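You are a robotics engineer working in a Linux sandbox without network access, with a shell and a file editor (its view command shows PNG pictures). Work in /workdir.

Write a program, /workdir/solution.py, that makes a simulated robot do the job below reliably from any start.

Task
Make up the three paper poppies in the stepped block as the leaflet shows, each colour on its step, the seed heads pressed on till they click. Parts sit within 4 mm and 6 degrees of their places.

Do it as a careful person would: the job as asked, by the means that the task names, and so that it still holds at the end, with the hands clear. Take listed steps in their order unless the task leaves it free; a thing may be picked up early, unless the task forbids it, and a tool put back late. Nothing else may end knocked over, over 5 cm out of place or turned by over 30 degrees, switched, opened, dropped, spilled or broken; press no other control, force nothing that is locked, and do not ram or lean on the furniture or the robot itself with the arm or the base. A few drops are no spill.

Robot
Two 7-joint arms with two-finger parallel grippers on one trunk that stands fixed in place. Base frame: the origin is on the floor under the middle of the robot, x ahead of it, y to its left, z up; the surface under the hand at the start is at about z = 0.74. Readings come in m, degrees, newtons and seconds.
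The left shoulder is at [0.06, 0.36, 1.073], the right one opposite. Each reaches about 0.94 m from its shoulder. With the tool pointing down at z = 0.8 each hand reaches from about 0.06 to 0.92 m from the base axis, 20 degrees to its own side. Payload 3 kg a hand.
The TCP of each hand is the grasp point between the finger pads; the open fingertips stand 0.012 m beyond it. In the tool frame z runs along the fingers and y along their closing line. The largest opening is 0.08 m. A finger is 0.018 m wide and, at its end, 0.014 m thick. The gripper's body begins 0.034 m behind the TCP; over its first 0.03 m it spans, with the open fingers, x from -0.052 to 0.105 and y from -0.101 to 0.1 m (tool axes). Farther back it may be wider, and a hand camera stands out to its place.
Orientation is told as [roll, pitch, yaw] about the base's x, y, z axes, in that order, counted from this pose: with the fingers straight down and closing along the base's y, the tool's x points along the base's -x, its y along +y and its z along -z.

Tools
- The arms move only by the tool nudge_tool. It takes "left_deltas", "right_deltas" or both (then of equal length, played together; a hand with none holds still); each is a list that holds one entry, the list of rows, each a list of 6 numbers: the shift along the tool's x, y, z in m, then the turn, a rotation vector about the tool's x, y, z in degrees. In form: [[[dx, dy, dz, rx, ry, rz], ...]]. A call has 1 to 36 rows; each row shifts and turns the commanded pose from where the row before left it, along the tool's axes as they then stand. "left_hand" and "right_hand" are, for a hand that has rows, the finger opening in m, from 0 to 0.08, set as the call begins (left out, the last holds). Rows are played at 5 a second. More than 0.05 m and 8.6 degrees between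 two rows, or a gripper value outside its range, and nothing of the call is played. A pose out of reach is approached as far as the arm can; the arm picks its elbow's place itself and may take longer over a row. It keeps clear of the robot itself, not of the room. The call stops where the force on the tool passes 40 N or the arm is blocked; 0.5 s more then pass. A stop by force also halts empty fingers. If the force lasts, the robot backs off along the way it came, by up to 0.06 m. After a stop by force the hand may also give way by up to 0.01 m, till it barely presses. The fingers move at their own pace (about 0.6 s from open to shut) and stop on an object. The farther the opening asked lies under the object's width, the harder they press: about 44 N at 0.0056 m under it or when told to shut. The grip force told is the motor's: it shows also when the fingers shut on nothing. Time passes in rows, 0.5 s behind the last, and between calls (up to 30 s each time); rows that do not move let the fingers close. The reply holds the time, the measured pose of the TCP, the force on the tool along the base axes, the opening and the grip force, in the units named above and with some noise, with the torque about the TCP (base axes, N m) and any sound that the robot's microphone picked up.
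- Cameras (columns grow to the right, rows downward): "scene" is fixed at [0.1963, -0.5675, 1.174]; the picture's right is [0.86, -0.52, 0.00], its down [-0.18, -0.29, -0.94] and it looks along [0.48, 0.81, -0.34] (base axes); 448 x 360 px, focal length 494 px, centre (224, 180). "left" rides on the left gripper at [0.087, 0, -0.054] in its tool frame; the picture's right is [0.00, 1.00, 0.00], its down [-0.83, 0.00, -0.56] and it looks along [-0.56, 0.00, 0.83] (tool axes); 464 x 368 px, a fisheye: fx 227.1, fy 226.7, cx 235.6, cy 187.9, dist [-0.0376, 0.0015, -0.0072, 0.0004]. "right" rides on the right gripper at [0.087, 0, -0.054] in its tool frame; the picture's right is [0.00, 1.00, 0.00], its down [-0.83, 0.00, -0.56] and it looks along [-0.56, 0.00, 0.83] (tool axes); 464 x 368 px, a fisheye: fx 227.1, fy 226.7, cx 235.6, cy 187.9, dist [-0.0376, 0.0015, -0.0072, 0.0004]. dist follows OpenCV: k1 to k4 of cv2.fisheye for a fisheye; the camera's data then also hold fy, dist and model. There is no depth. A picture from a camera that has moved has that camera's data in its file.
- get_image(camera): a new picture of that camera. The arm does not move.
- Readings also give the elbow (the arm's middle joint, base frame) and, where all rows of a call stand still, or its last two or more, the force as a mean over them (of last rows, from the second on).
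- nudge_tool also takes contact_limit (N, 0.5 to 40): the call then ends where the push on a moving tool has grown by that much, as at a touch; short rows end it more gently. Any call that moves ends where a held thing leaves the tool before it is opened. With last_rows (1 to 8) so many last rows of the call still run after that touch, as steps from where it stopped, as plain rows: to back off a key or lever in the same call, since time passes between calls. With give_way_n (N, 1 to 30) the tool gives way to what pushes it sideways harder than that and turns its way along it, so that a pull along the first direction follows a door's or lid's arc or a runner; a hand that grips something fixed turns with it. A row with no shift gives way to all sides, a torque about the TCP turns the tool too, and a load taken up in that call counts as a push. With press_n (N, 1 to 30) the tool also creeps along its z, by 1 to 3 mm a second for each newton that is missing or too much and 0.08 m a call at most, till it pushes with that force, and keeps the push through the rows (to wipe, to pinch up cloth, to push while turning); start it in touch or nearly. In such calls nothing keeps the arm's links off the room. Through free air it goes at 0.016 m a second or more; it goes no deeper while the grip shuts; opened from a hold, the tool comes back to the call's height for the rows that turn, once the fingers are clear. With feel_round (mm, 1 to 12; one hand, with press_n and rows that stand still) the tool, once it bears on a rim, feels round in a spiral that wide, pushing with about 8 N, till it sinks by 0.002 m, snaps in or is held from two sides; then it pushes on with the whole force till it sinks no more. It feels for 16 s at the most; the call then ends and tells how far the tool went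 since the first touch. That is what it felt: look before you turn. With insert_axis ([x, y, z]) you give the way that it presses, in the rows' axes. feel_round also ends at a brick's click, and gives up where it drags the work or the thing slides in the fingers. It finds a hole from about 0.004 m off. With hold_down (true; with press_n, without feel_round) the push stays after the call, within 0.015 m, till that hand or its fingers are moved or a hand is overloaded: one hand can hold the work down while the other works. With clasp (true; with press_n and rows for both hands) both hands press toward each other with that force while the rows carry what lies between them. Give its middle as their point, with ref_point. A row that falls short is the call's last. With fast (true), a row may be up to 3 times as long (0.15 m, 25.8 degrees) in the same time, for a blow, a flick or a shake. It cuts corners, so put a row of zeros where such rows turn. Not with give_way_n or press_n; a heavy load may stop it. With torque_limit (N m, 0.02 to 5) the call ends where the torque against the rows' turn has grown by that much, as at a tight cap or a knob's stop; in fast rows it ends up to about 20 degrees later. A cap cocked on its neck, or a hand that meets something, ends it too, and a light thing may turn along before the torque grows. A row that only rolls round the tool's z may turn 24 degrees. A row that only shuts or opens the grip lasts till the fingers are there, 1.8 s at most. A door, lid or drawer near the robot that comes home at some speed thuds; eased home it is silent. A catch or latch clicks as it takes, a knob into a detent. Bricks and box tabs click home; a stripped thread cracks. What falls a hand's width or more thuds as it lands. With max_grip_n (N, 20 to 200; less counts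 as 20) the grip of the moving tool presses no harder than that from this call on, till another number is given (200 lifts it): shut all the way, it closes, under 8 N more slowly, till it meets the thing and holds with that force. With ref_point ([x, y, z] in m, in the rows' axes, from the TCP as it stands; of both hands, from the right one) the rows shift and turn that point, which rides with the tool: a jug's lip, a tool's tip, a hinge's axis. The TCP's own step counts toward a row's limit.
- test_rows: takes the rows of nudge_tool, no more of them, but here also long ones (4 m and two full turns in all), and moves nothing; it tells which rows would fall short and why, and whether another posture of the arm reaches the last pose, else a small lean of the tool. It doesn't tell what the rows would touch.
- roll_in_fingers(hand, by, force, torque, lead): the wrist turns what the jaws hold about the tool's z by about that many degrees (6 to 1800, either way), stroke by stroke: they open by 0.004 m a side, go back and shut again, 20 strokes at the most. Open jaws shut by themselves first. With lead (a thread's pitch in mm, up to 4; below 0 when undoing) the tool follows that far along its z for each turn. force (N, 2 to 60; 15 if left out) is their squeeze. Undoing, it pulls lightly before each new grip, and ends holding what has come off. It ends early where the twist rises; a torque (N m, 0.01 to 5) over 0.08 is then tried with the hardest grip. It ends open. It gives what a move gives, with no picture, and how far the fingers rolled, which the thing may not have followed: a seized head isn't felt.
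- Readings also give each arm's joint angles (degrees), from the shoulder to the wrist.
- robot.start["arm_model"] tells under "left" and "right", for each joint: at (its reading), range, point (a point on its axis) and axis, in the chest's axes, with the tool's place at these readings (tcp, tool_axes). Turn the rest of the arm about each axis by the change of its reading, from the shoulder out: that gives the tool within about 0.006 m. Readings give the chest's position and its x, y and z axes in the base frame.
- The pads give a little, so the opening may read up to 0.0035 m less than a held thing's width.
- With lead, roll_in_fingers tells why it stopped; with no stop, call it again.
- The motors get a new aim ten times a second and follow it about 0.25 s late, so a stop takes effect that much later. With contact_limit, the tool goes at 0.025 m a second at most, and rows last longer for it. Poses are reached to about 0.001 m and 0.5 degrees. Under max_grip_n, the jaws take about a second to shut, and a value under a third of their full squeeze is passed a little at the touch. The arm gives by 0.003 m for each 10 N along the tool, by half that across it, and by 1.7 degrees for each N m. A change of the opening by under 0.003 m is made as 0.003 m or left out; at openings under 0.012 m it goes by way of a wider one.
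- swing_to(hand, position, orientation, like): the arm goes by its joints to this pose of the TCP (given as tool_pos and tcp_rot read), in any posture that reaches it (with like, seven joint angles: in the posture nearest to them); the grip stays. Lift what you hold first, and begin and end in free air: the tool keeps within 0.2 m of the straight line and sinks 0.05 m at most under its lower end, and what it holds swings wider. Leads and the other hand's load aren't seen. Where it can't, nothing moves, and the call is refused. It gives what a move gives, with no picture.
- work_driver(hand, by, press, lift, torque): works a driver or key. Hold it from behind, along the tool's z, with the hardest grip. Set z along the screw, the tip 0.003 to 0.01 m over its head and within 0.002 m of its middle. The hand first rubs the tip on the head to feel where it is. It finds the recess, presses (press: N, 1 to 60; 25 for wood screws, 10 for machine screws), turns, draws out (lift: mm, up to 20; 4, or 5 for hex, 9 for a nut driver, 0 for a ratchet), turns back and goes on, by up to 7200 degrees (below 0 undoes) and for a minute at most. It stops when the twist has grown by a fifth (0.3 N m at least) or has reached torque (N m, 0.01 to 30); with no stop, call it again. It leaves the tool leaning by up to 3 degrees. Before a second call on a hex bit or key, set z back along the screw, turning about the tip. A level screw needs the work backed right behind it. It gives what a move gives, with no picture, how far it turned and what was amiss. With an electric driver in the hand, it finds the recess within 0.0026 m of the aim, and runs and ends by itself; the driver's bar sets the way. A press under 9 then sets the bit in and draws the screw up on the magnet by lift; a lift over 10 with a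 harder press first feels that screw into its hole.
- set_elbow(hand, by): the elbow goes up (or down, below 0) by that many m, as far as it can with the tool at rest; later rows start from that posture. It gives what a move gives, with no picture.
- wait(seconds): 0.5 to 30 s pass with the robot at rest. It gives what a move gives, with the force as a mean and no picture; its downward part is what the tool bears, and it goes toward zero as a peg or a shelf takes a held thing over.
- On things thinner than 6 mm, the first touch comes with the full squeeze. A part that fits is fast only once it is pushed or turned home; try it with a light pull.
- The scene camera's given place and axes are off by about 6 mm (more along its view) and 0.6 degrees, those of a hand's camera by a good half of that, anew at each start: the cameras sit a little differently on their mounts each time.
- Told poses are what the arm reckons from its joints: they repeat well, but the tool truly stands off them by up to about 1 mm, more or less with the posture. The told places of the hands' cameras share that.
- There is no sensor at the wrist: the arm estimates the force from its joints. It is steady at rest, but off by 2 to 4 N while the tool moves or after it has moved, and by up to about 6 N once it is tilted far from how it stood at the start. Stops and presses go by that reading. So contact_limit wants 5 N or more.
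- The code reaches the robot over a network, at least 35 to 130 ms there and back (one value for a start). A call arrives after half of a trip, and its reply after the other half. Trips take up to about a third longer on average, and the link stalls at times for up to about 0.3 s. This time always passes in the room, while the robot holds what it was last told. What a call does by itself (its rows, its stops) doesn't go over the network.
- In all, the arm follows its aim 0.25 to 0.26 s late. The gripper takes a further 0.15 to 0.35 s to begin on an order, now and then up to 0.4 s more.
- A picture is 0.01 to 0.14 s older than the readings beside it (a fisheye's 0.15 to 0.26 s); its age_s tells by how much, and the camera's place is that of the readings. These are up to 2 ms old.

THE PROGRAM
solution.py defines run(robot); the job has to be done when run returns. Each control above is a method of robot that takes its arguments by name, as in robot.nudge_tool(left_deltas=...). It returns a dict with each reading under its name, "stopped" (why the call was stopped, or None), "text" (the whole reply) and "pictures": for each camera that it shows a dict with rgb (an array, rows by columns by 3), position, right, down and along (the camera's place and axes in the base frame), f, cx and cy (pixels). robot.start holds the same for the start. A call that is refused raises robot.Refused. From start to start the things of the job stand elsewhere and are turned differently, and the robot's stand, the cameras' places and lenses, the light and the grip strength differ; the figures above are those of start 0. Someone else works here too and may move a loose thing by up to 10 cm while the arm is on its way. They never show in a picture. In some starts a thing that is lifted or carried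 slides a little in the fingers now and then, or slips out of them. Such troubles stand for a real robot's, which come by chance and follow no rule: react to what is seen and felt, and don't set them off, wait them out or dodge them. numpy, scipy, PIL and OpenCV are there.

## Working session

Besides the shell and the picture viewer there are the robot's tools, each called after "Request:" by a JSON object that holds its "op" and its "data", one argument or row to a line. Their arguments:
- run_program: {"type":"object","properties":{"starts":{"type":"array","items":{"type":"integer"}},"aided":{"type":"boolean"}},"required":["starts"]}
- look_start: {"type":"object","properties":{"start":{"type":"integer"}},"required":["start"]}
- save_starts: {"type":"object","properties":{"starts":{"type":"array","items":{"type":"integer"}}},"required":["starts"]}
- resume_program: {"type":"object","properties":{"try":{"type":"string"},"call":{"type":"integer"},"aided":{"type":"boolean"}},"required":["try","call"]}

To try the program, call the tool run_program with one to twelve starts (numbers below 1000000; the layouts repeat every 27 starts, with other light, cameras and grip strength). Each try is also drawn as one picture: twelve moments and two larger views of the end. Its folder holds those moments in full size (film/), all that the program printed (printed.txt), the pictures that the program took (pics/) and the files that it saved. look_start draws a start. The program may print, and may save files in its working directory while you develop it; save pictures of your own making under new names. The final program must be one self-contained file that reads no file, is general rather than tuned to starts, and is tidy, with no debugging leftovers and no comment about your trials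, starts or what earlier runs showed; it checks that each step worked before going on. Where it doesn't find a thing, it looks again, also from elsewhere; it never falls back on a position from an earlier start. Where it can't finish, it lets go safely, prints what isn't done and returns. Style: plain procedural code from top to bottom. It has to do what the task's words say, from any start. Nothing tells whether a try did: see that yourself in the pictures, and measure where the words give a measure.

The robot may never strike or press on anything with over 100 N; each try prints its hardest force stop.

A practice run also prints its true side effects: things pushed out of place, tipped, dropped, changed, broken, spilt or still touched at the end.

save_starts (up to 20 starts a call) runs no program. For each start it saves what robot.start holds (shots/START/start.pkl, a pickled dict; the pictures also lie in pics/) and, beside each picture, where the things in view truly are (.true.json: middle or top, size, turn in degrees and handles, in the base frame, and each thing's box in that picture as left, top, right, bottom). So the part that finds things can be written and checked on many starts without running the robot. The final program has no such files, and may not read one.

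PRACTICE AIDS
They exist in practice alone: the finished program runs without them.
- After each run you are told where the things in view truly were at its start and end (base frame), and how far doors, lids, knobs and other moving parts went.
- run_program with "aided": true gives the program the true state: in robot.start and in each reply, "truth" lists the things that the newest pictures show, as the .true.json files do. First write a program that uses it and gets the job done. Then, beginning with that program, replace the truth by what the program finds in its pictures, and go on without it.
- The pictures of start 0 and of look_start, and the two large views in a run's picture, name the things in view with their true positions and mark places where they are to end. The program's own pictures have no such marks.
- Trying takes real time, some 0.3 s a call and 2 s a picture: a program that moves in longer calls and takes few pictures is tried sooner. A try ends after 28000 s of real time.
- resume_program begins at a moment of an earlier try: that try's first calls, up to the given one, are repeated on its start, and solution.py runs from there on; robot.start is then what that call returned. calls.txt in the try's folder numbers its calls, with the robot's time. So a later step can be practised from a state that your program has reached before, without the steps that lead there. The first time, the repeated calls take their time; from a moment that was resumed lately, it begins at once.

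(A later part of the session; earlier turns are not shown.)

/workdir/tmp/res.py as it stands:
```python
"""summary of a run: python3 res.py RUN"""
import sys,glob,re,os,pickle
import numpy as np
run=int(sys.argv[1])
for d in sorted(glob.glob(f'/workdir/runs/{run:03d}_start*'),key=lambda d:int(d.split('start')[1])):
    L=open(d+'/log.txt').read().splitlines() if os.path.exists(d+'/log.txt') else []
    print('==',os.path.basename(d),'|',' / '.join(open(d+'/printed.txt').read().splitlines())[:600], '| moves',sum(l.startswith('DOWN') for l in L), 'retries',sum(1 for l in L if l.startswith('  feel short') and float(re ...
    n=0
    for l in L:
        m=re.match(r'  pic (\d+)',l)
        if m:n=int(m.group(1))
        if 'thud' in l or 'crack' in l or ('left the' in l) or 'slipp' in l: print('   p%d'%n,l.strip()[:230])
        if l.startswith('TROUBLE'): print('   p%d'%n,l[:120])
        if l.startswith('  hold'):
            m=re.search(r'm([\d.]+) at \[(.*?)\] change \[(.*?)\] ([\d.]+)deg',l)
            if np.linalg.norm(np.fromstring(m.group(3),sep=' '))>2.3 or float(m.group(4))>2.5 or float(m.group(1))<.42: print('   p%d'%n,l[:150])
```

```bash
cd /workdir; ls; ls tmp | head -50; wc -l dev/*.py solution.py; cd tmp; python3 res.py 44; python3 spin.py 44
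```

```text
dev
mk.sh
pics
runs
shots
solution.py
start0
tmp
X.pkl
bun.py
callof.sh
cls.py
col.py
det.py
drops.py
ed.py
gap.py
hd.py
hold.py
jb.py
jolt.py
lay.png
lay.py
lf.py
lf2.py
lf3.py
lf4.py
lg.sh
m1.png
m2.png
mkexp.sh
mont.py
moved.py
off.py
pad.py
pad2.py
pk.py
plan.py
res.py
shp.py
sm.py
sm2.py
sm3.py
sm4.py
sm5.py
sm6.py
small.pkl
spin.py
st.py
st2.py
t1.py
t10.py
t11.py
t12.py
t13.py
t2.py
t3.py
t4.py
    37 dev/cam.py
    79 dev/dbg.py
    32 dev/e1.py
    11 dev/e10.py
    25 dev/e11.py
    18 dev/e12.py
    33 dev/e13.py
    28 dev/e14.py
    21 dev/e17.py
    23 dev/e18.py
    21 dev/e19.py
    38 dev/e2.py
    19 dev/e20.py
    24 dev/e21.py
    27 dev/e22.py
     8 dev/e23.py
    26 dev/e3.py
    68 dev/e4.py
    44 dev/e5.py
     9 dev/e6.py
    12 dev/e7.py
    32 dev/e8.py
     9 dev/e9.py
    57 dev/lib0.py
   122 dev/p1.py
   262 dev/p2.py
   146 dev/p3.py
   251 dev/p4.py
   567 dev/p5.py
  1427 solution.py
  3476 total
== 044_start44 | The three poppies are made up. / cpu 31 pics 135 calls 479 | moves 4 retries 0
== 044_start82 | The three poppies are made up. / cpu 28 pics 129 calls 434 | moves 2 retries 0
   p49   hold collar m0.72 at [-0.   0.  21.5] change [0.1 0.  2.3] 0.4deg est-true [ 0.5 -0.5  0.4] tilt 0.5/0 yaw -148/33.0
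   p57   hold collar m0.97 at [ 0.1  0.  21.6] change [0.4 0.  3. ] 0.5deg est-true [-0.  -0.8  0.6] tilt 0.5/1 yaw 127/128.0
== 044_start83 | The three poppies are made up. / cpu 31 pics 133 calls 437 | moves 4 retries 0
== 044_start87 | The three poppies are made up. / cpu 32 pics 136 calls 456 | moves 5 retries 0
   p25   hold stem m0.67 at [ 40.4  -0.9 101.9] change [ 1.9 -0.9 -1.3] 1.1deg est-true [-1.8  1.   0.7] tilt 1.0/1 yaw 14/-89.0
   p48   hold collar m0.77 at [ 0.6 -0.1 21.4] change [ 0.6 -0.1  2.4] 1.9deg est-true [-0.2  0.5  1.2] tilt 1.8/2 yaw 102/102.0
== 044_start89 | The three poppies are made up. / cpu 28 pics 133 calls 448 | moves 4 retries 1
   p35   hold stem m0.72 at [ 42.4  -0.2 103.7] change [ 4.1 -0.2 -0.9] 2.3deg est-true [-1.7  1.1  1.9] tilt 2.4/1 yaw 2/-74.0
== 044_start90 | The three poppies are made up. / cpu 32 pics 139 calls 580 | moves 6 retries 0
== 044_start91 | head: the head is not seen in the other hand / head: the head is not seen in the other hand / The three poppies are made up. / cpu 33 pics 145 calls 486 | moves 6 retries 0
   p117 TROUBLE the head is not seen in the other hand match 0.2962962962962963
   p138 TROUBLE the head is not seen in the other hand match 0.2962962962962963
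== 044_start92 | The three poppies are made up. / cpu 25 pics 121 calls 385 | moves 0 retries 0
   p115   hold head m0.70 at [4.6 0.1 2.6] change [-0.3  0.1 -2.9] 1.9deg est-true [-0.1 -1.6 -1.6] tilt 47.2/45 yaw 90/-121.0
== 044_start96 | The three poppies are made up. / cpu 30 pics 134 calls 440 | moves 5 retries 0
== 044_start97 | head: the right hand did not get there: stopped in row 22 (right hand): the held thing left the tool; the commanded pose is now the measured one / The three poppies are made up. / cpu 40 pics 177 calls 534 | moves 6 retries 0
   p37   hold stem m1.00 at [ 37.1  -0.2 104.5] change [-2.5 -0.2  1. ] 1.5deg est-true [-2.   0.9  0. ] tilt 1.5/0 yaw 13/-82.0
   p122 t=810 r n=23 move [ 454.2   -3.1 1030. ] [-0.4, -42.6, 94.5] F [0.1, -0.8, -1.2] op 0.0 stopped in row 22 (right hand): the held thing left the tool; the commanded pose is now the measured one ['heard: thud']
   p122 TROUBLE the right hand did not get there: stopped in row 22 (right hand): the held thing left the tool; the commanded pose is now the measured one match 0.8726114649681529
   p122 TROUBLE the right hand did not get there: stopped in row 22 (right hand): the held thing left the tool; the commanded po
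== 044_start98 | stem: the small pink is not where it was / The three poppies are made up. / cpu 39 pics 147 calls 460 | moves 4 retries 0
   p15 TROUBLE the small pink is not where it was match 0.006802721088435374
== 044_start99 | head: the left hand did not get there: stopped in row 7 (left hand): the held thing left the tool; the commanded pose is now the measured one / head: the left hand did not get there: stopped in row 6 (left hand): the held thing left the tool; the commanded pose is now the measured one / The three poppies are made up. / cpu 38 pics 171 calls 545 | moves 6 retries 0
   p114 t=720 l n=12 move [ 547.8  114.1 1050.1] [-0.4, -22.6, -74.5] F [-1.5, -0.1, 0.8] op 0.0 stopped in row 7 (left hand): the held thing left the tool; the commanded pose is now the measured one ['heard: thud']
   p114 TROUBLE the left hand did not get there: stopped in row 7 (left hand): the held thing left the tool; the commanded pose is now the measured one match 0.5454545454545454
   p114 TROUBLE the left hand did not get there: stopped in row 7 (left hand): the held thing left the tool; the commanded pose 
   p151 t=1033 l n=14 move [ 521.3  169.8 1055.1] [-0.4, -29.1, -73.6] F [-2.3, 0.7, 1.1] op 0.0 stopped in row 6 (left hand): the held thing left the tool; the commanded pose is now the measured one ['heard: thud']
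   p151 TROUBLE the left hand did not get there: stopped in row 6 (left hand): the held thing left the tool; the commanded pose is now the measured one match 0.4818181818181818
   p151 TROUBLE the left hand did not get there: stopped in row 6 (left hand): the held thing left the tool; the commanded pose 
044_start44 leaf [0, -1, -2] large [1, 1, -1] small [-3, 1, 0] | p92-93 small2 +9 (check_sea 4); p94-95 small2 -12 (check_sea 4)
044_start82 leaf [0, 0, 0] large [0, 1, -1] small [-1, -2, -3] | p92-93 small1 -6 (check_sea 4); p100-101 small0 +5 (check_sea 4)
044_start83 leaf [1, 0, -1] large [0, -1, -4] small [0, 0, 2] | p90-91 large2 -4 (check_sea 3); p92-93 small2 +27 (check_sea 4)
044_start87 leaf [1, 0, 0] large [0, 2, -2] small [-2, -1, 1] | p107-108 small0 -5 (check_sea 4)
044_start89 leaf [0, -1, 0] large [1, 0, 1] small [-2, -1, 0] | p98-99 small1 -4 (check_sea 4)
044_start90 leaf [2, 1, 2] large [1, 1, 0] small [1, 1, 3] | p55-56 collar2 +10 (check_sea 1); p62-63 collar1 +3 (check_sea 1); p69-70 collar0 -5 (check_sea 1)
044_start91 leaf [-1, 0, -1] large [1, 4, 0] small [-1, 1, -1] | p83-84 large1 +4 (check_sea 2)
044_start92 leaf [-1, 0, 0] large [0, 1, 0] small [-4, -2, 1] | p86-87 small1 -17 (check_sea 4)
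044_start96 leaf [1, -1, 0] large [0, -1, -2] small [-1, -2, 0] | 
044_start97 leaf [-1, -1, 0] large [-1, -1, 0] small [1, 1, -1] | 
044_start98 leaf [-1, 0, -1] large [0, 1, 1] small [-1, -1, -1] | p104-105 small2 -3 (check_sea 4); p118-119 small0 -11 (check_sea 4)
044_start99 leaf [0, -1, -1] large [-1, 0, 0] small [0, 1, 1] | p95-96 small2 +8 (check_sea 4)
```

```bash
cd /workdir; cat mk.sh; cat dev/p1.py dev/p2.py
```

```text
#!/bin/sh
cd /workdir
cat dev/p[1-9].py > solution.py
[ "$1" = final ] || cat dev/dbg.py >> solution.py
python3 -m py_compile solution.py && rm -rf __pycache__ && wc -l solution.py
"""Makes up three paper poppies in the stepped block.

Things are found with the hand cameras, by fitting their outlines to the pictures.
Poses are 4 x 4 matrices; a part's own z runs up its axis from its foot.
"""
from collections import Counter

import cv2
import numpy as np
from scipy.spatial.transform import Rotation

MM = 0.001
TABLE = 0.74
UP = np.array([0.0, 0.0, 1.0])


# ---------------------------------------------------------------- geometry

def frame(position=(0, 0, 0), rotation=np.eye(3)):
    pose = np.eye(4)
    pose[:3, :3], pose[:3, 3] = rotation, position
    return pose


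def turn(axes, degrees):
    return Rotation.from_euler(axes, degrees, degrees=True).as_matrix()


def carry(pose, points):
    return np.asarray(points, float) @ pose[:3, :3].T + pose[:3, 3]


def shifted(pose, by):
    return frame(pose[:3, 3] + by, pose[:3, :3])


def spun(pose, point, degrees):
    """The pose, turned about the vertical through a point."""
    return frame(point, turn('z', degrees)) @ frame(-point) @ pose


def unit(vectors):
    return vectors / (np.linalg.norm(vectors, axis=-1, keepdims=True) + 1e-12)


def heading(vector):
    return np.degrees(np.arctan2(vector[1], vector[0]))


def angle(a, b):
    return np.degrees(np.arccos(np.clip(unit(a) @ unit(b), -1, 1)))


def apart(a, b):
    """Level distance between two poses."""
    return np.linalg.norm(a[:2, 3] - b[:2, 3])


def tool_axes(yaw, pitch=0):
    """Fingers down at pitch 0; a positive pitch raises the camera's side."""
    return turn('xyz', [0, pitch, yaw]) @ np.diag([-1.0, 1.0, -1.0])


# ---------------------------------------------------------------- shapes: lists of (convex piece, colour)

def lathe(*profile):
    """Points of a turned body, from (radius, height) pairs in mm."""
    a = np.radians(np.arange(0, 360, 15))
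    return np.vstack([np.c_[r * np.cos(a), r * np.sin(a), np.full(len(a), z)] for r, z in profile]) * MM


def box(xs, ys, zs):
    return np.array([(x, y, z) for x in xs for y in ys for z in zs], float) * MM


def cup_shape(colour, petals, rim, top, belly):
    along = np.linspace(-1, 1, 9)
    a, radius = np.pi / petals * along, rim - 0.06 * rim * along ** 2 + 0.3 * along
    edge = np.c_[radius * np.cos(a), radius * np.sin(a), top - 3.9 * along ** 2 - along] * MM
    petal = np.vstack([edge, lathe((11, 0), *belly)])
    return [(petal @ turn('z', -360 / petals * (k + 0.055)), colour) for k in range(petals)] + [(lathe((2.6, 8)), 'hole')]


def pad_shape(opening):
    half = opening / MM / 2
    pad = np.vstack([box((-9, 9), (half + 0.8, half + 9.3), (-4.8,)), box((-9, 9), (half, half + 9.4), (10.1,)),
                     box((-6.5, 6.5), (half,), (1.5, 6))])
    return [(pad, 'dark'), (pad * [1, -1, 1], 'dark')]


def finger_pieces(opening):
    half = opening / MM / 2
    bend = box((-9, 9), (half + 8, half + 15), (-5,))
    knee = box((-10, 10), (half + 20, half + 28), (-18,))
    tip = np.vstack([box((-9, 9), (half, half + 14), (11,)), box((-9, 9), (half, half + 15), (-5,))])
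    finger = [tip, np.vstack([bend, knee]), np.vstack([knee, box((-13, 13), (half + 14, half + 32), (-34,))])]
    return finger + [piece * [1, -1, 1] for piece in finger]


CAMERA = frame((0.0867, 0, -0.0536), turn('y', -34.22) @ turn('z', 90))
PALM = [box((-20, 20), (y, y + 20), (-34, -45)) for y in range(-100, 100, 20)]
COLOURS = ('orange', 'yellow', 'pink')
STEP_TOPS = (54, 42, 30)
HOLES = np.array([(94 * (k - 1), 0, top) for k, top in enumerate(STEP_TOPS)]) * MM
LEAF = np.array([(x, side * y, z) for side in (1, -1) for x, y, z in
                 ((8, 3.4, 4.2), (26, 11.4, 13.4), (32, 10.4, 15.9), (38, 5.8, 18.4), (42.8, 0, 19.8))]) * MM
SHAPES = {
    'block': [(box((-141, 94 * k - 47), (-35.8, 35.8), (0, top)), 'grey') for k, top in enumerate(STEP_TOPS)]
             + [(lathe((4.7, 0)) + hole, 'hole') for hole in HOLES],
    'rack': [(box((-82, 82), (-24, 24), (0, 26)), None)],
    'stem': [(lathe((3.8, 0), (4.3, 0.5), (4.3, 112)), 'green'), (lathe((4.3, 43.5), (7.5, 48), (7.5, 50)), 'green'),
             (lathe((2.5, 112), (2.5, 137)), None)],
    'collar': [(lathe((9, 0), (9, 19.8)), 'green'), (LEAF, 'green'), (LEAF * [-1, 1, 1], 'green'),
               (lathe((4.8, 19.8)), 'hole')],
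    'head': [(lathe((8.5, 0.2), (10, 9), (10.6, 18.4)), 'dark'),
             (lathe((8.8, 18.4), (8.7, 22), (8.3, 27), (7.6, 30.6)), 'pale')],
    **{'large ' + colour: cup_shape(colour, 5, 41.3, 29, ((24, 7), (34, 16))) for colour in COLOURS},
    **{'small ' + colour: cup_shape(colour, 4, 28.3, 27, ((21, 7), (24.5, 16))) for colour in COLOURS},
}
PALE_END = SHAPES['head'][1:]


# ---------------------------------------------------------------- pictures

def project(view, points):
    """Pixels of world points in a fisheye view."""
    x, y, z = np.moveaxis((points - view['pose'][:3, 3]) @ view['pose'][:3, :3], -1, 0)
    r = np.hypot(x, y) + 1e-9
    t = np.minimum(np.arctan2(r, z), 1.4)
    scale = t * np.polyval([*view['dist'][::-1], 1], t * t) / r
    return np.stack([view['cx'] + view['f'] * x * scale, view['cy'] + view['fy'] * y * scale], -1)


def sample(image, pixels, nearest=False):
    pixels = pixels.astype(np.float32)
    return cv2.remap(image, pixels[..., 0], pixels[..., 1], cv2.INTER_NEAREST if nearest else cv2.INTER_LINEAR)


def chroma(rgb):
    r, g, b = np.moveaxis(rgb / rgb.sum(-1, keepdims=True), -1, 0)
    return (r - g) / 2 ** 0.5, (r + g - 2 * b) / 6 ** 0.5


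def colour_masks(rgb):
    """Masks by colour, of a picture that is scaled to make the table white."""
    x, y = chroma(rgb + 0.01)
    strength, hue = np.hypot(x, y), np.degrees(np.arctan2(y, x))
    light = rgb.mean(-1)
    masks = {
        'green': (strength > 0.075) & ((hue > 135) | (hue < -165)),
        'orange': (strength > 0.17) & (hue > 40) & (hue < 71),
        'yellow': (strength > 0.11) & (hue >= 71) & (hue < 105),
        'pink': (strength > 0.11) & (hue > -40) & (hue < 10),
        'pale': (x < -0.027) & (x > -0.1) & (abs(y) < 0.045),
        'table': (abs(x) < 0.03) & (abs(y) < 0.045) & (light > 0.5),
    }
    around = [cv2.morphologyEx(light, cv2.MORPH_CLOSE, np.ones((n, n), np.uint8)) for n in (21, 51)]
    masks['hole'] = light < 0.75 * around[0]
    masks['dark'] = (light < 0.6 * around[1]) & (strength < 0.2) & ~masks['green'] & ((y < -0.03) | (light < 0.3))
    masks['grey'] = (y < -0.045) & (abs(x + 0.02) < 0.05) & ~masks['dark']
    masks['table'] = cv2.erode((masks['table'] & ~masks['hole']).astype(np.uint8), np.ones((5, 5), np.uint8))
    return {name: mask.astype(np.uint8) for name, mask in masks.items()}


def make_view(picture, pose, wood):
    """A picture made ready for fitting; pose is the camera's, wood the table's colour in that camera."""
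    view = {key: picture[key] for key in ('f', 'fy', 'cx', 'cy', 'dist')}
    view['pose'] = pose
    rgb = cv2.GaussianBlur(picture['rgb'].astype(np.float32), (0, 0), 0.8)
    rows, columns = np.indices(rgb.shape[:2])
    view['open'] = ((np.hypot(columns - view['cx'], rows - view['cy']) < view['f'] * 0.97)
                    & (rows > 1) & (rows < rgb.shape[0] - 2)).astype(np.uint8)
    on_table = (np.hypot(*chroma(rgb / wood + 0.01)) < 0.04) & (view['open'] > 0)
    view['rgb'] = rgb / np.median(rgb[on_table], 0) if on_table.sum() > 5000 else rgb / wood
    view.update(colour_masks(view['rgb']))
    return view


def hide(view, pieces, pose):
    """The view without what these convex pieces cover."""
    mask = view['open'].copy()
    for piece in pieces:
        hull = cv2.convexHull(project(view, carry(pose, piece)).round().astype(np.int32))
        cv2.fillConvexPoly(mask, hull, 0)
        cv2.polylines(mask, [hull], True, 0, 5)
    return {**view, 'open': mask}


def hide_things(view, things):
    for thing in things:
        view = hide(view, [points for points, _ in SHAPES[thing['kind']]], thing['pose'])
    return view


def outline(shape, pose, view):
    """Points on a thing's outline as the camera sees it, their outward normals and their colours."""
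    eye = view['pose'][:3, 3]
    pieces = [(carry(pose, points), colour) for points, colour in shape]
    axis = unit(np.vstack([points for points, _ in pieces]).mean(0) - eye)
    across = unit(np.cross(axis, view['pose'][:3, 1]))
    basis = np.array([across, np.cross(axis, across)]).T

    def flat(points):
        return view['f'] * ((points - eye) @ basis) / np.maximum((points - eye) @ axis, 0.01)[:, None]

    hulls = []
    for points, _ in pieces:
        ring = points[cv2.convexHull(flat(points).astype(np.float32), returnPoints=False)[:, 0]]
        hulls.append((ring, unit(np.cross(np.roll(ring, -1, 0) - ring, ring - eye))))
    found = []
    for k, (ring, normals) in enumerate(hulls):
        ring = np.vstack([ring, ring[:1]])
        run = np.r_[0, np.cumsum(np.linalg.norm(np.diff(flat(ring), axis=0), axis=1))]
        at = np.linspace(0, run[-1], int(np.clip(run[-1] / 2, 12, 200)), endpoint=False)
        points = np.stack([np.interp(at, run, ring[:, i]) for i in range(3)], 1)
        free = np.full(len(at), pieces[k][1] is not None)
        for j, (_, sides) in enumerate(hulls):
            if j != k and 'hole' not in (pieces[j][1], pieces[k][1]):
                free &= (unit(points - eye) @ sides.T).max(1) > (1e-4 if j < k else -1e-4)
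        found.append((points[free], normals[np.searchsorted(run, at[free], 'right') - 1],
                      np.full(free.sum(), pieces[k][1], object)))
    return [np.concatenate(column) for column in zip(*found)]


def edges(shape, pose, view, reach):
    """How many pixels outward the picture's edge lies from each visible outline point (nan: none in reach)."""
    points, normals, colours = outline(shape, pose, view)
    seen = sample(view['open'], project(view, points[None]), True)[0] > 0 if len(points) else []
    points, normals, colours = points[seen], normals[seen], colours[seen]
    pixel = np.linalg.norm(points - view['pose'][:3, 3], axis=1) / view['f']
    if not len(points):
        return points, normals, pixel, np.zeros(0)
    steps = np.arange(-reach - 2.25, reach + 2.5, 0.5)
    lines = project(view, points[:, None] + (normals * pixel[:, None])[:, None] * steps[:, None])
    inside = np.zeros(lines.shape[:2], bool)
    for colour in set(colours):
        inside[colours == colour] = sample(view[colour], lines[colours == colour], True)
    middles = steps[:-1] + 0.25
    leaves = inside[:, :-1] & ~inside[:, 1:] & (abs(middles) <= reach) & (sample(view['open'], lines, True)[:, 1:] > 0)
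    offset = middles[np.where(leaves, abs(middles), 99).argmin(1)]
    sharpness = (np.diff(sample(view['rgb'], lines), axis=1) ** 2).sum(-1) ** 2 + 1e-12
    for _ in range(3):
        weight = sharpness * np.exp(-0.5 * ((middles - offset[:, None]) / 1.3) ** 2)
        offset = weight @ middles / weight.sum(1)
    return points, normals / pixel[:, None], pixel, np.where(leaves.any(1), offset, np.nan)


def fit(shape, guess, views, shift, twist, about=None, reach=8):
    """Moves a guessed pose till the thing's outline lies on the pictures' edges.

    shift (mm) and twist (degrees) tell how unsure the guess is, along the axes and round the origin of `about`.
    Returns the pose and the share of the visible outline that matches.
    """
    if not views:
        return guess, 0
    about = frame(guess[:3, 3]) if about is None else about
    doubt = np.r_[np.ones(3) * shift * MM, np.radians(np.ones(3) * twist)] + 1e-7
    change, pose = np.zeros(6), guess
    for span in (reach, reach, reach, reach / 2, reach / 2, 3, 3, 2.5, 2.5):
        points, normals, _, offset = map(np.concatenate, zip(*(edges(shape, pose, view, max(span, 2.5))
                                                               for view in views)))
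        good = np.isfinite(offset)
        slope = np.hstack([normals @ about[:3, :3],
                           np.cross(points - about[:3, 3], normals) @ about[:3, :3]])[good] * doubt
        step = np.zeros(6)
        for _ in range(3):
            weight = 1 / (1 + ((offset[good] - slope @ step) / max(span / 3, 0.8)) ** 2) ** 2
            step = np.linalg.solve((slope.T * weight) @ slope + np.eye(6), (slope.T * weight) @ offset[good] - change)
        change += step
        motion = change * doubt
        pose = about @ frame(motion[:3], Rotation.from_rotvec(motion[3:]).as_matrix()) @ np.linalg.inv(about) @ guess
    return pose, (abs(offset[good]) < 1.5).sum() / max(len(offset), 15)


def best_fit(shape, guesses, views, shift, twist, **options):
    return max((fit(shape, guess, views, shift, twist, **options) for guess in guesses), key=lambda found: found[1])


def inner_cup(large, views):
    """The pose of the small cup in a large one, and how clearly it shows: its notched far rim is the lighter."""
    a = np.radians(np.arange(0, 360, 2))
    out = np.c_[np.cos(a), np.sin(a), 0 * a]
    wall = (UP + 0.345 * out) * MM
    rim = 0.019 * out + wall * (26.5 - 3.9 * np.exp(-abs((np.degrees(a) - 1.5) % 90 - 45) / 11))[:, None]
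    poses = [large @ frame(UP * 0.008, turn('z', yaw)) for yaw in range(90)]
    nudges = np.array([[(x / 2, y / 2)] for x in range(-2, 3) for y in range(-2, 3)])
    scores = np.zeros(len(poses))
    for view in views:
        light = np.log(view['rgb'].mean(-1) + 0.01)
        away = unit((large[:3, 3] - view['pose'][:3, 3]) * [1, 1, 0])
        for k, pose in enumerate(poses):
            weight = np.clip(out @ pose[:3, :3].T @ away + 0.3, 0, 0.3)
            below, above = (sample(light, project(view, carry(pose, rim + by * wall)) + nudges) for by in (-0.4, 0.4))
            scores[k] += (np.clip(below - above, -0.15, 0.15) @ weight).max() / weight.sum() / len(views)
    return poses[scores.argmax()], scores.max()


def camera_mount(pictures, wood):
    """Where a hand's camera truly sits on the tool, from where the open finger pads show."""
    views = [make_view(picture, CAMERA, wood) for picture in pictures]
    about = frame(CAMERA[:3, 3])
    guesses = [frame(CAMERA[:3, :3] @ [x, y, 0]) for x in (-0.004, 0.004) for y in (-0.004, 0.004)]
    pads, _ = best_fit(pad_shape(0.08), guesses, views[:2], 4, 0.1, about=about, reach=16)
    pads, match = fit(pad_shape(0.08), pads, views, 4, 0.1, about=about, reach=4)
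    return np.linalg.inv(pads) @ CAMERA, match


# ---------------------------------------------------------------- finding things

CELL = 0.003
GRID = np.stack(np.meshgrid(np.arange(0.2, 1.1, CELL), np.arange(-0.5, 0.9, CELL), indexing='ij'), -1)


def from_above(views, colour, height):
    """For each cell of a level plane: the share of the views, nearer ones first, that show the colour there."""
    points = np.dstack([GRID, np.full(GRID.shape[:2], TABLE + height)])
    total, weights = 0, 1e-6
    for view in views:
        pixels = project(view, points)
        weight = sample(view['open'], pixels, True) / ((points - view['pose'][:3, 3]) ** 2).sum(-1) ** 2
        total, weights = total + weight * sample(view[colour], pixels, True), weights + weight
    return total / weights


def patches(mask, least, most):
    """Middle and long direction of each patch of the grid whose area in square cm lies in this range."""
    count, labels, stats, _ = cv2.connectedComponentsWithStats(mask.astype(np.uint8))
    for k in range(1, count):
        if least <= stats[k, cv2.CC_STAT_AREA] * (100 * CELL) ** 2 <= most:
            cells = GRID[labels == k]
            yield cells.mean(0), heading(np.linalg.svd(cells - cells.mean(0), full_matrices=False)[2][0])


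def nearest_views(views, pose, count=3):
    showing = [view for view in views if sample(view['open'], project(view, pose[None, None, :3, 3]), True).any()]
    return sorted(showing, key=lambda view: np.linalg.norm(view['pose'][:3, 3] - pose[:3, 3]))[:count]


def middle(kind, pose):
    return carry(pose, [0, 0, 0.0155 if kind == 'head' else 0])


def fit_resting(kind, guess, views, reach=8):
    """Fits a thing that rests on the table, or a stem in the rack: it can only be shifted along it and turned."""
    if kind == 'stem':
        return fit(SHAPES[kind], guess, views, np.array([4, 4, 0.5]), np.array([0.5, 0.5, 0]), reach=reach)
    shape = PALE_END if kind == 'head' and guess[2, 2] > 0.9 else SHAPES[kind]
    return fit(shape, guess, views, np.array([6, 6, 0.3]), np.array([0, 0, 25]),
               about=frame(middle(kind, guess)), reach=reach)


def resting_guesses(kind, place, direction):
    if kind == 'stem':
        return [frame([*place, TABLE + 0.006])]
    if kind == 'head':
        lying = [frame([*place, TABLE + 0.009], turn('yz', [90, direction + yaw])) for yaw in range(0, 360, 60)]
        standing = [frame([*place, TABLE + 0.0155], turn('y', tilt)) for tilt in (0, 180)]
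        return [pose @ frame([0, 0, -0.0155]) for pose in lying + standing]
    yaws = {'block': (0, 180), 'collar': (0,)}.get(kind, (0, 24, 48))
    return [frame([*place, TABLE], turn('z', direction + yaw)) for yaw in yaws]


def detect(kind, views, known=()):
    """All things of a kind that these views show at rest, as (pose, match), the best match first.

    They are looked for where their colour shows, and at the known poses.
    """
    colour, heights, least, most = {
        'block': ('grey', [0.03], 120, 420), 'stem': ('green', np.arange(0.035, 0.116, 0.016), 0.05, 6),
        'collar': ('green', [0.012], 3, 40), 'head': ('pale', [0.012], 0.5, 9),
        'large': (kind[6:], [0.02], 25, 110), 'small': (kind[6:], [0.018], 8, 45)}[kind.split()[0]]
    share = np.mean([from_above(views, colour, height) for height in heights], 0)
    shown = (share > 0.5) & (GRID[..., 0] > 0.3)
    if kind == 'stem':
        share = cv2.GaussianBlur(share, (0, 0), 1)
        shown &= share == cv2.dilate(share, np.ones((9, 9), np.uint8))
    found = []
    for guesses in [[pose] for pose in known] + [resting_guesses(kind, *patch) for patch in patches(shown, least, most)]:
        near = nearest_views(views, shifted(guesses[0], UP * np.mean(heights)))
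        best = max((fit_resting(kind, guess, near, 6) for guess in guesses), key=lambda tried: tried[1])
        found.append(fit_resting(kind, best[0], near, 6))
    return sorted(found, key=lambda thing: -thing[1])
```

```bash
cd /workdir; cat dev/p3.py dev/p4.py
```

```text
# ---------------------------------------------------------------- moving and looking

SIDE = {'left': 1, 'right': -1}
OTHER = {'left': 'right', 'right': 'left'}
CRUISE = 1.03
STILL = [[0.0] * 6]


class Trouble(Exception):
    """A step did not go as planned."""


def shoulder(hand):
    return np.array([0.06, 0.36 * SIDE[hand], 1.073])


def tool(job, hand):
    return frame(job['reply'][hand + '_tool_pos'], turn('xyz', job['reply'][hand + '_tcp_rot']) @ tool_axes(0))


def opening_of(job, hand):
    return job['reply'][hand + '_opening']


def bearing(hand, pose):
    return heading(pose[:3, 3] - shoulder(hand))


def wrist_turn(hand, pose):
    """Degrees by which the wrist is turned from the middle of its range."""
    return (heading(pose[:3, 1]) - bearing(hand, pose) + 45 * SIDE[hand] + 90) % 360 - 180


def rows_through(hand, poses, step=0.045):
    """Rows along straight lines through these poses, turning the way round that the wrist can go."""
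    path = poses[:1]
    for start, goal in zip(poses, poses[1:]):
        spin = wrist_turn(hand, goal) + bearing(hand, goal) - wrist_turn(hand, start) - bearing(hand, start)
        lean = Rotation.from_matrix((turn('z', spin) @ start[:3, :3]).T @ goal[:3, :3]).as_rotvec(degrees=True)
        shift = goal[:3, 3] - start[:3, 3]
        count = int(max(np.linalg.norm(shift) / step, (abs(spin) + np.linalg.norm(lean)) / 8)) + 1
        for t in np.arange(1, count + 1) / count:
            leaning = Rotation.from_rotvec(t * lean, degrees=True).as_matrix()
            path.append(frame(start[:3, 3] + t * shift, turn('z', t * spin) @ start[:3, :3] @ leaning))
    steps = [np.linalg.inv(a) @ b for a, b in zip(path, path[1:])]
    return [[*map(float, s[:3, 3]), *map(float, Rotation.from_matrix(s[:3, :3]).as_rotvec(degrees=True))]
            for s in steps]


def play(job, hand, rows, opening=None, **options):
    """Plays rows; returns why they were stopped, if they were."""
    if opening is not None:
        options[hand + '_hand'] = opening
    for first in range(0, len(rows), 36):
        job['reply'] = job['robot'].nudge_tool(**{hand + '_deltas': [rows[first:first + 36]]}, **options)
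        job['heard'] += [line for line in job['reply']['text'].splitlines() if line.startswith('heard')]
        if job['reply']['stopped']:
            break
    return job['reply']['stopped']


def set_fingers(job, hand, opening, force=20):
    play(job, hand, STILL * 7, opening, max_grip_n=force)
    return opening_of(job, hand)


def head_for(job, hand, poses, step, **options):
    """Goes through these poses; returns why it was stopped, and how far from the last it ended.

    Rows count from the commanded pose, which is not told: it is reckoned between the goal and the measured pose.
    """
    stopped = play(job, hand, rows_through(hand, [job['aim'][hand], *poses], step) + STILL, **options)
    goal, reached = poses[-1], tool(job, hand)
    miss = reached[:3, 3] - goal[:3, 3]
    twist = Rotation.from_matrix(reached[:3, :3] @ goal[:3, :3].T).as_rotvec()
    if stopped or np.linalg.norm(miss) > 0.004 or np.linalg.norm(twist) > 0.03:
        job['aim'][hand] = reached
    else:
        job['aim'][hand] = frame(goal[:3, 3] + 0.4 * miss, Rotation.from_rotvec(0.4 * twist).as_matrix() @ goal[:3, :3])
    return stopped, np.linalg.norm(miss)


def move(job, hand, *poses, step=0.045, **options):
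    """Moves through free air."""
    stopped, miss = head_for(job, hand, poses, step, **options)
    if stopped or miss > 0.015:
        raise Trouble(f'the {hand} hand did not get there: {stopped or "out of reach"}')
    return miss


def settle(job, hand, goal):
    for _ in range(4):
        if move(job, hand, goal, step=0.01) < 0.8 * MM:
            break


def feel_to(job, hand, goal):
    """Moves slowly till a touch, and returns how far from the goal that is. A stop that does not recur was none."""
    last = np.inf
    for limit in (6, 5, 5, 5):
        stopped, miss = head_for(job, hand, [goal], 0.004, contact_limit=limit)
        if not stopped or miss < 0.002 or last - miss < 0.002 or 'as much as was asked' not in stopped:
            break
        last = miss
        head_for(job, hand, [tool(job, hand) @ frame([0, 0, -0.001])], 0.004)
    return miss


def aloft(pose):
    return shifted(pose, UP * max(CRUISE - pose[2, 3], 0))


def travel(job, hand, goal, **options):
    """Goes up, over and down, and keeps the elbow up."""
    move(job, hand, aloft(job['aim'][hand]), aloft(goal), **options)
    if abs(job['reply'][hand + '_joint angles'][2]) > 20:
        job['reply'] = job['robot'].set_elbow(hand=hand, by=0.2)
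    if goal[2, 3] < CRUISE:
        move(job, hand, goal, **({'contact_limit': 12} if crowding(job, hand, goal, 0.03) > 0.3 else {'step': 0.03}))


def park(job, hand):
    rest = frame((0.42, 0.5 * SIDE[hand], 1.05), tool_axes(0))
    if apart(tool(job, hand), rest) > 0.02:
        travel(job, hand, rest)


def in_reach(job, hand, pose):
    rows = rows_through(hand, [tool(job, hand), aloft(tool(job, hand)), aloft(pose), pose], 1)
    return len(rows) > 36 or 'every row is in reach' in job['robot'].test_rows(**{hand + '_deltas': [rows]})


def snapshot(job, hand):
    return job['robot'].get_image(camera=hand)['pictures'][hand]


def view_of(job, hand, picture, pose, opening):
    view = make_view(picture, pose @ job['mount'][hand], job['wood'][hand])
    view['tool'] = pose
    return hide(view, finger_pieces(opening) + PALM, pose)


def look(job, hand):
    return view_of(job, hand, snapshot(job, hand), tool(job, hand), opening_of(job, hand))


# ---------------------------------------------------------------- planning

# Heights of the part's foot over the stem's foot: where it meets its guide, where the fit gets tight,
# where it is let go and where it ends. Play: how far off it may be there. Taps: rounds, and tries in each.
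# Openings: to come over the part, to grip it, the range read while holding it, to let it go on the stem.
PARTS = {
    'stem': dict(meets=0.024, tight=0.024, let_go=0.0005, seat=0, play=0.0011, taps=(4, 4), spins=range(0, 360, 15),
                 grip=0.106, force=40, free=0.022, shut=0, holding=(0.005, 0.0095), loose=0.022),
    'collar': dict(meets=0.137, tight=0.113, let_go=0.090, seat=0.050, play=0.0005, taps=(3, 16), spins=(0, 180),
                   grip=0.014, force=20, free=0.025, shut=0, holding=(0.012, 0.020), loose=0.028),
    'large': dict(meets=0.137, tight=0.137, let_go=0.113, seat=0.112, play=0.002, taps=(2, 3), spins=range(0, 360, 72),
                  grip=0.026, force=20, free=0.026, shut=0.0395, holding=(0.033, 0.0385), loose=0.026),
    'small': dict(meets=0.137, tight=0.137, let_go=0.1212, seat=0.120, play=0.002, taps=(2, 3), spins=range(36, 360, 90),
                  grip=0.025, force=20, free=0.005, shut=0.020, holding=(0.0135, 0.019), loose=0.005),
    'head': dict(meets=0.137, tight=0.137, let_go=0.131, seat=0.128, play=0.0013, taps=(4, 3), spins=range(0, 360, 15),
                 grip=0.0045, force=25, free=0.044, shut=0, holding=(0.014, 0.033), loose=0.022),
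}
CUPS = ('large', 'small')
LEAF_YAWS = (35, -53, 20)
HEAD_TO_PRESS = frame((0, 0, 0.0305), tool_axes(0))
MARGINS = (1, 2, 4, 7)
ENOUGH, AMPLE = -12, 2.5


def facts(kind):
    return PARTS[kind.split()[0]]


def cloud(xs, ys, zs):
    return box(*(np.linspace(a, b, int(abs(b - a) / 9) + 2) for a, b in (xs, ys, zs)))


BODY = np.vstack([cloud((-21, 21), (-102, 102), (-34, -60)), cloud((-30, 30), (-102, 102), (-75, -105)),
                  cloud((-52, -30), (-18, 18), (-40, -77)), cloud((80, 105), (-15, 15), (-45, -75)),
                  cloud((30, 100), (-12, 12), (-80, -90)), cloud((-15, 15), (-100, 90), (-145, -145)),
                  lathe(*((45, -z) for z in range(105, 200, 12)))])


def hand_points(opening):
    half = opening / MM / 2
    finger = np.vstack([cloud((-9, 9), (half, half + 14), (12, -5)), cloud((-10, 10), (half + 15, half + 22), (-11, -11)),
                        cloud((-12, 12), (half + 20, half + 30), (-18, -34))])
    return np.vstack([finger, finger * [1, -1, 1], BODY])


def forearm(hand, pose):
    """Points under the wrist and the forearm, and how much farther the arm could stretch."""
    wrist = carry(pose, [0, 0, -0.207])
    back = shoulder(hand) - wrist
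    joint = wrist + 0.088 * unit(back - (back @ pose[:3, 2]) * pose[:3, 2])
    span = np.linalg.norm(shoulder(hand) - joint)
    along = min((0.393 ** 2 + span ** 2 - 0.327 ** 2) / (2 * span), 0.393)
    elbow = joint + unit(shoulder(hand) - joint) * along + UP * (0.393 ** 2 - along ** 2) ** 0.5
    axis = np.vstack([np.linspace(wrist, joint, 5), np.linspace(joint, (joint + elbow) / 2, 9)])
    return (axis[:, None] + lathe((50, -25), (25, -52))).reshape(-1, 3), 0.719 - span


def cells(points):
    index = np.rint((points[..., :2] - GRID[0, 0]) / CELL).astype(np.int32)
    return np.clip(index, 0, np.array(GRID.shape[:2], np.int32) - 1)


def widened(heights, by):
    return cv2.dilate(heights, cv2.getStructuringElement(cv2.MORPH_ELLIPSE, (2 * by + 1, 2 * by + 1)))


def relief(things):
    """Height of these things over the table, for each cell."""
    heights = np.zeros(GRID.shape[:2], np.float32)
    for thing in things:
        for points, _ in SHAPES[thing['kind']]:
            points = carry(thing['pose'], points)
            hull = cv2.convexHull(cells(points)[:, ::-1].copy())
            heights = np.maximum(heights, cv2.fillConvexPoly(0 * heights, hull, points[:, 2].max() - TABLE))
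    return heights


def unknown_things(views, known):
    """Heights up to which something else may stand: no view sees the table through there.

    What stands along the table's far side are leaflets, which lean back.
    """
    layers = np.cumprod([from_above(views, 'table', z) == 0 for z in np.arange(0.04, 0.26, 0.04)], 0).sum(0)
    layers[(widened(relief(known), 7) > 0) | (GRID[..., 0] < 0.36)] = 0
    leaning = np.where(GRID[..., 0] > 0.83, 2.7 * CELL * np.cumsum(layers > 0, 0), np.inf)
    heights = np.where(layers > 0, np.minimum(0.04 * layers, leaning) + 0.02, 0).astype(np.float32)
    return [widened(heights, by) for by in (0, 2, 6, 11)]


def surroundings(things):
    """The relief of these things, grown by each of the margins."""
    heights = relief(things)
    return [widened(heights + (heights > 0) * np.float32(by * 1.7 * MM), by) for by in MARGINS]


def spots(hand, pose, opening):
    """Heights and cells of points all over the hand and the forearm."""
    points = np.vstack([carry(pose, hand_points(opening)), forearm(hand, pose)[0]])
    return points[:, 2] - TABLE, tuple(cells(points).T)


def crowding(job, hand, pose, opening):
    """0 where the hand is far from all unknown things, more the deeper it comes among them."""
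    height, at = spots(hand, pose, opening)
    depths = [np.maximum(level[at] - height, 0) for level in job['unknown']]
    clashes = [min(depth.max() / scale, 1) for depth, scale in zip(depths, (0.02, 0.2))]
    return sum((depth > 0).mean() ** 0.5 for depth in depths) + sum(clashes)


def rate(job, hand, pose, opening, around):
    """How good a pose of the hand is: 4 with room all round, less where it is tight or awkward."""
    slack = min(forearm(hand, pose)[1], forearm(hand, aloft(pose))[1] + 0.004)
    twist = abs(wrist_turn(hand, pose))
    if slack < 0.002 or twist > 150 or carry(pose, BODY)[:, 2].min() < TABLE + 0.005:
        return -np.inf
    height, at = spots(hand, pose, opening)
    room = sum((height > level[at]).all() for level in around)
    if not room:
        return -np.inf
    failures = sum(apart(pose, other) < 0.03 and np.linalg.norm(pose - other) < 0.9 for other in job['tried'])
    return (room - 4 * crowding(job, hand, pose, opening) - 1.5 * failures - angle(pose[:3, 2], -UP) / 40
            - (twist / 150) ** 4 - 0.004 / slack)


def seat_of(job, kind, step, height='seat', spin=0):
    """A part's pose on the stem of a step."""
    yaw = spin + (LEAF_YAWS[step] if kind == 'collar' else 0)
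    return job['block'] @ frame(HOLES[step] + UP * (facts(kind)[height] - PARTS['stem']['meets']), turn('z', yaw))


def flower(job, step, kinds):
    return [{'kind': kind, 'pose': seat_of(job, kind, step)} for kind in kinds]


def recipe(step):
    return ['stem', 'collar', 'large ' + COLOURS[step], 'small ' + COLOURS[step], 'head']


def things_there(job, but_part=None, but_step=None, finished=False):
    """What stands on the table now, or at worst once the flowers are finished."""
    things = [{'kind': 'block', 'pose': job['block']}, *job['fixtures']]
    things += [part for part in job['loose'] if part is not but_part and not (finished and part['kind'] == 'stem')]
    for step in range(3):
        if step != but_step:
            things += flower(job, step, recipe(step) if finished else job['built'][step])
    return things


def on_end(part):
    return part['kind'] == 'head' and abs(part['pose'][2, 2]) > 0.9


def grasps(part, for_building):
    """(tool pose, drawback) for the ways to grip a part; only some of them hold it as building needs."""
    kind, pose = part['kind'], part['pose']
    point, pitches = carry(pose, UP * facts(kind)['grip']), (0, 12, -12, 22, -22, 26, 30, -30, 34, 38, 45)
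    yaws = np.arange(0, 360, 15)
    if kind == 'collar':
        yaws = heading(pose[:3, 0]) + np.array([0, 180, 15, 195, -15, 165])
    if kind == 'collar' and not for_building:
        for yaw in (45, 70, 90, 110, 135, 225, 250, 270, 290, 315):
            yield frame(point + UP * 0.013, tool_axes(heading(pose[:3, 0]) + yaw)), 2
    if kind == 'head' and for_building:
        yaws = [heading(pose[:3, 2])]
    elif kind == 'head':
        point = middle(kind, pose)
        yaws = heading(pose[:3, 2]) + np.array([0, 20, -20, 90, 100, 80, 180, 200, 160, 270, 280, 260])
    if on_end(part):
        yaws, pitches = np.arange(0, 360, 15), pitches[8:]
    elif for_building and kind != 'stem':
        pitches = (0,)
    elif kind.startswith(CUPS):
        pitches = pitches[:8]
    for pitch in pitches:
        lowest = TABLE + 0.002 + 0.012 * np.cos(np.radians(pitch)) + 0.009 * np.sin(np.radians(abs(pitch)))
        for yaw in yaws:
            pose = frame(point, tool_axes(yaw, pitch)) @ frame([0, 0, -0.005])
            yield shifted(pose, UP * max(lowest - pose[2, 3], 0)), np.inf if on_end(part) and for_building else 0


def picker(job, kind):
    """The builder takes parts up itself, but a head is handed to it, so that it holds the head by the top."""
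    return OTHER[job['builder']] if kind == 'head' else job['builder']


def rated_grasps(job, part, around, for_building):
    """(rating, hand, tool pose) for the grasps that can be made, the best first."""
    hands = [picker(job, part['kind'])] if for_building else SIDE
    rated = [(rate(job, hand, pose, facts(part['kind'])['free'], around) - drawback, hand, pose)
             for hand in hands for pose, drawback in grasps(part, for_building)]
    return sorted((grasp for grasp in rated if grasp[0] > ENOUGH), key=lambda grasp: -grasp[0])


def best_rating(job, part, around, for_building):
    return max([-np.inf] + [grasp[0] for grasp in rated_grasps(job, part, around, for_building)])


def best_spin(job, kind, step, held, around):
    """(rating, spin) for the best way round to put on a part that sits at `held` in the builder's hand."""
    return max((rate(job, job['builder'], seat_of(job, kind, step, 'let_go', spin) @ np.linalg.inv(held),
                     facts(kind)['loose'], around), spin) for spin in facts(kind)['spins'])


def building_grasps(job, part, step):
    """The grasps of a part, rated by how well it can be taken up and put on."""
    rated = rated_grasps(job, part, surroundings(things_there(job, part)), True)[:16]
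    if part['kind'] == 'head':
        return rated
    around = surroundings(things_there(job, part, step))
    rated = [(rating - 4 + best_spin(job, part['kind'], step, np.linalg.inv(pose) @ part['pose'], around)[0], hand, pose)
             for rating, hand, pose in rated]
    return sorted((grasp for grasp in rated if grasp[0] > -np.inf), key=lambda grasp: -grasp[0])


def should_move(job, part, its_turn):
    """Whether a part is better moved to a free spot now than taken up where it lies at its turn."""
    later = surroundings(things_there(job, part, finished=not its_turn))
    staying = best_rating(job, part, later, True)
    if part['kind'] == 'stem' or staying >= AMPLE:
        return False
    moving = best_rating(job, part, surroundings(things_there(job, part)), False)
    return moving > staying + 0.7 and (moving >= AMPLE or moving >= best_rating(job, part, later, False))


def free_spot(job, hand, part, held):
    """A tool pose that sets a held part down where it is easily taken up for building."""
    kind, resting = part['kind'], part['pose']
    now, later = (surroundings(things_there(job, part, finished=finished)) for finished in (False, True))
    taken = (later[0] > 0) | (now[0] > 0) | (job['unknown'][0] > 0) | ~job['bare']
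    space = cv2.distanceTransform((~taken).astype(np.uint8), cv2.DIST_L2, 5) * CELL
    far = np.maximum(*(np.linalg.norm(GRID - shoulder(h)[:2], axis=-1) for h in (hand, picker(job, kind))))
    way = np.linalg.norm(GRID - resting[:2, 3], axis=-1)
    worth = np.where((far < 0.75) & (GRID[..., 0] > 0.36) & (space > 0.05), np.minimum(space, 0.09) - 0.03 * way, -1)
    options = []
    for cell in np.argsort(-worth[::8, ::8], axis=None)[:25]:
        place = GRID[::8, ::8].reshape(-1, 2)[cell]
        for yaw in range(0, 360, 45):
            centre = middle(kind, resting)
            pose = frame([*place, centre[2]], turn('z', yaw)) @ frame(-centre) @ resting
            rating = rate(job, hand, pose @ np.linalg.inv(held), facts(kind)['free'], now)
            if rating > ENOUGH:
                rating = min(rating, best_rating(job, {'kind': kind, 'pose': pose}, later, True))
                options.append((rating, pose @ np.linalg.inv(held)))
        if any(rating > 3.3 for rating, _ in options):
            break
    for _, spot in sorted(options, key=lambda option: -option[0])[:40]:
        if in_reach(job, hand, spot):
            return spot
    raise Trouble(f'there is no free spot for the {kind}')
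```

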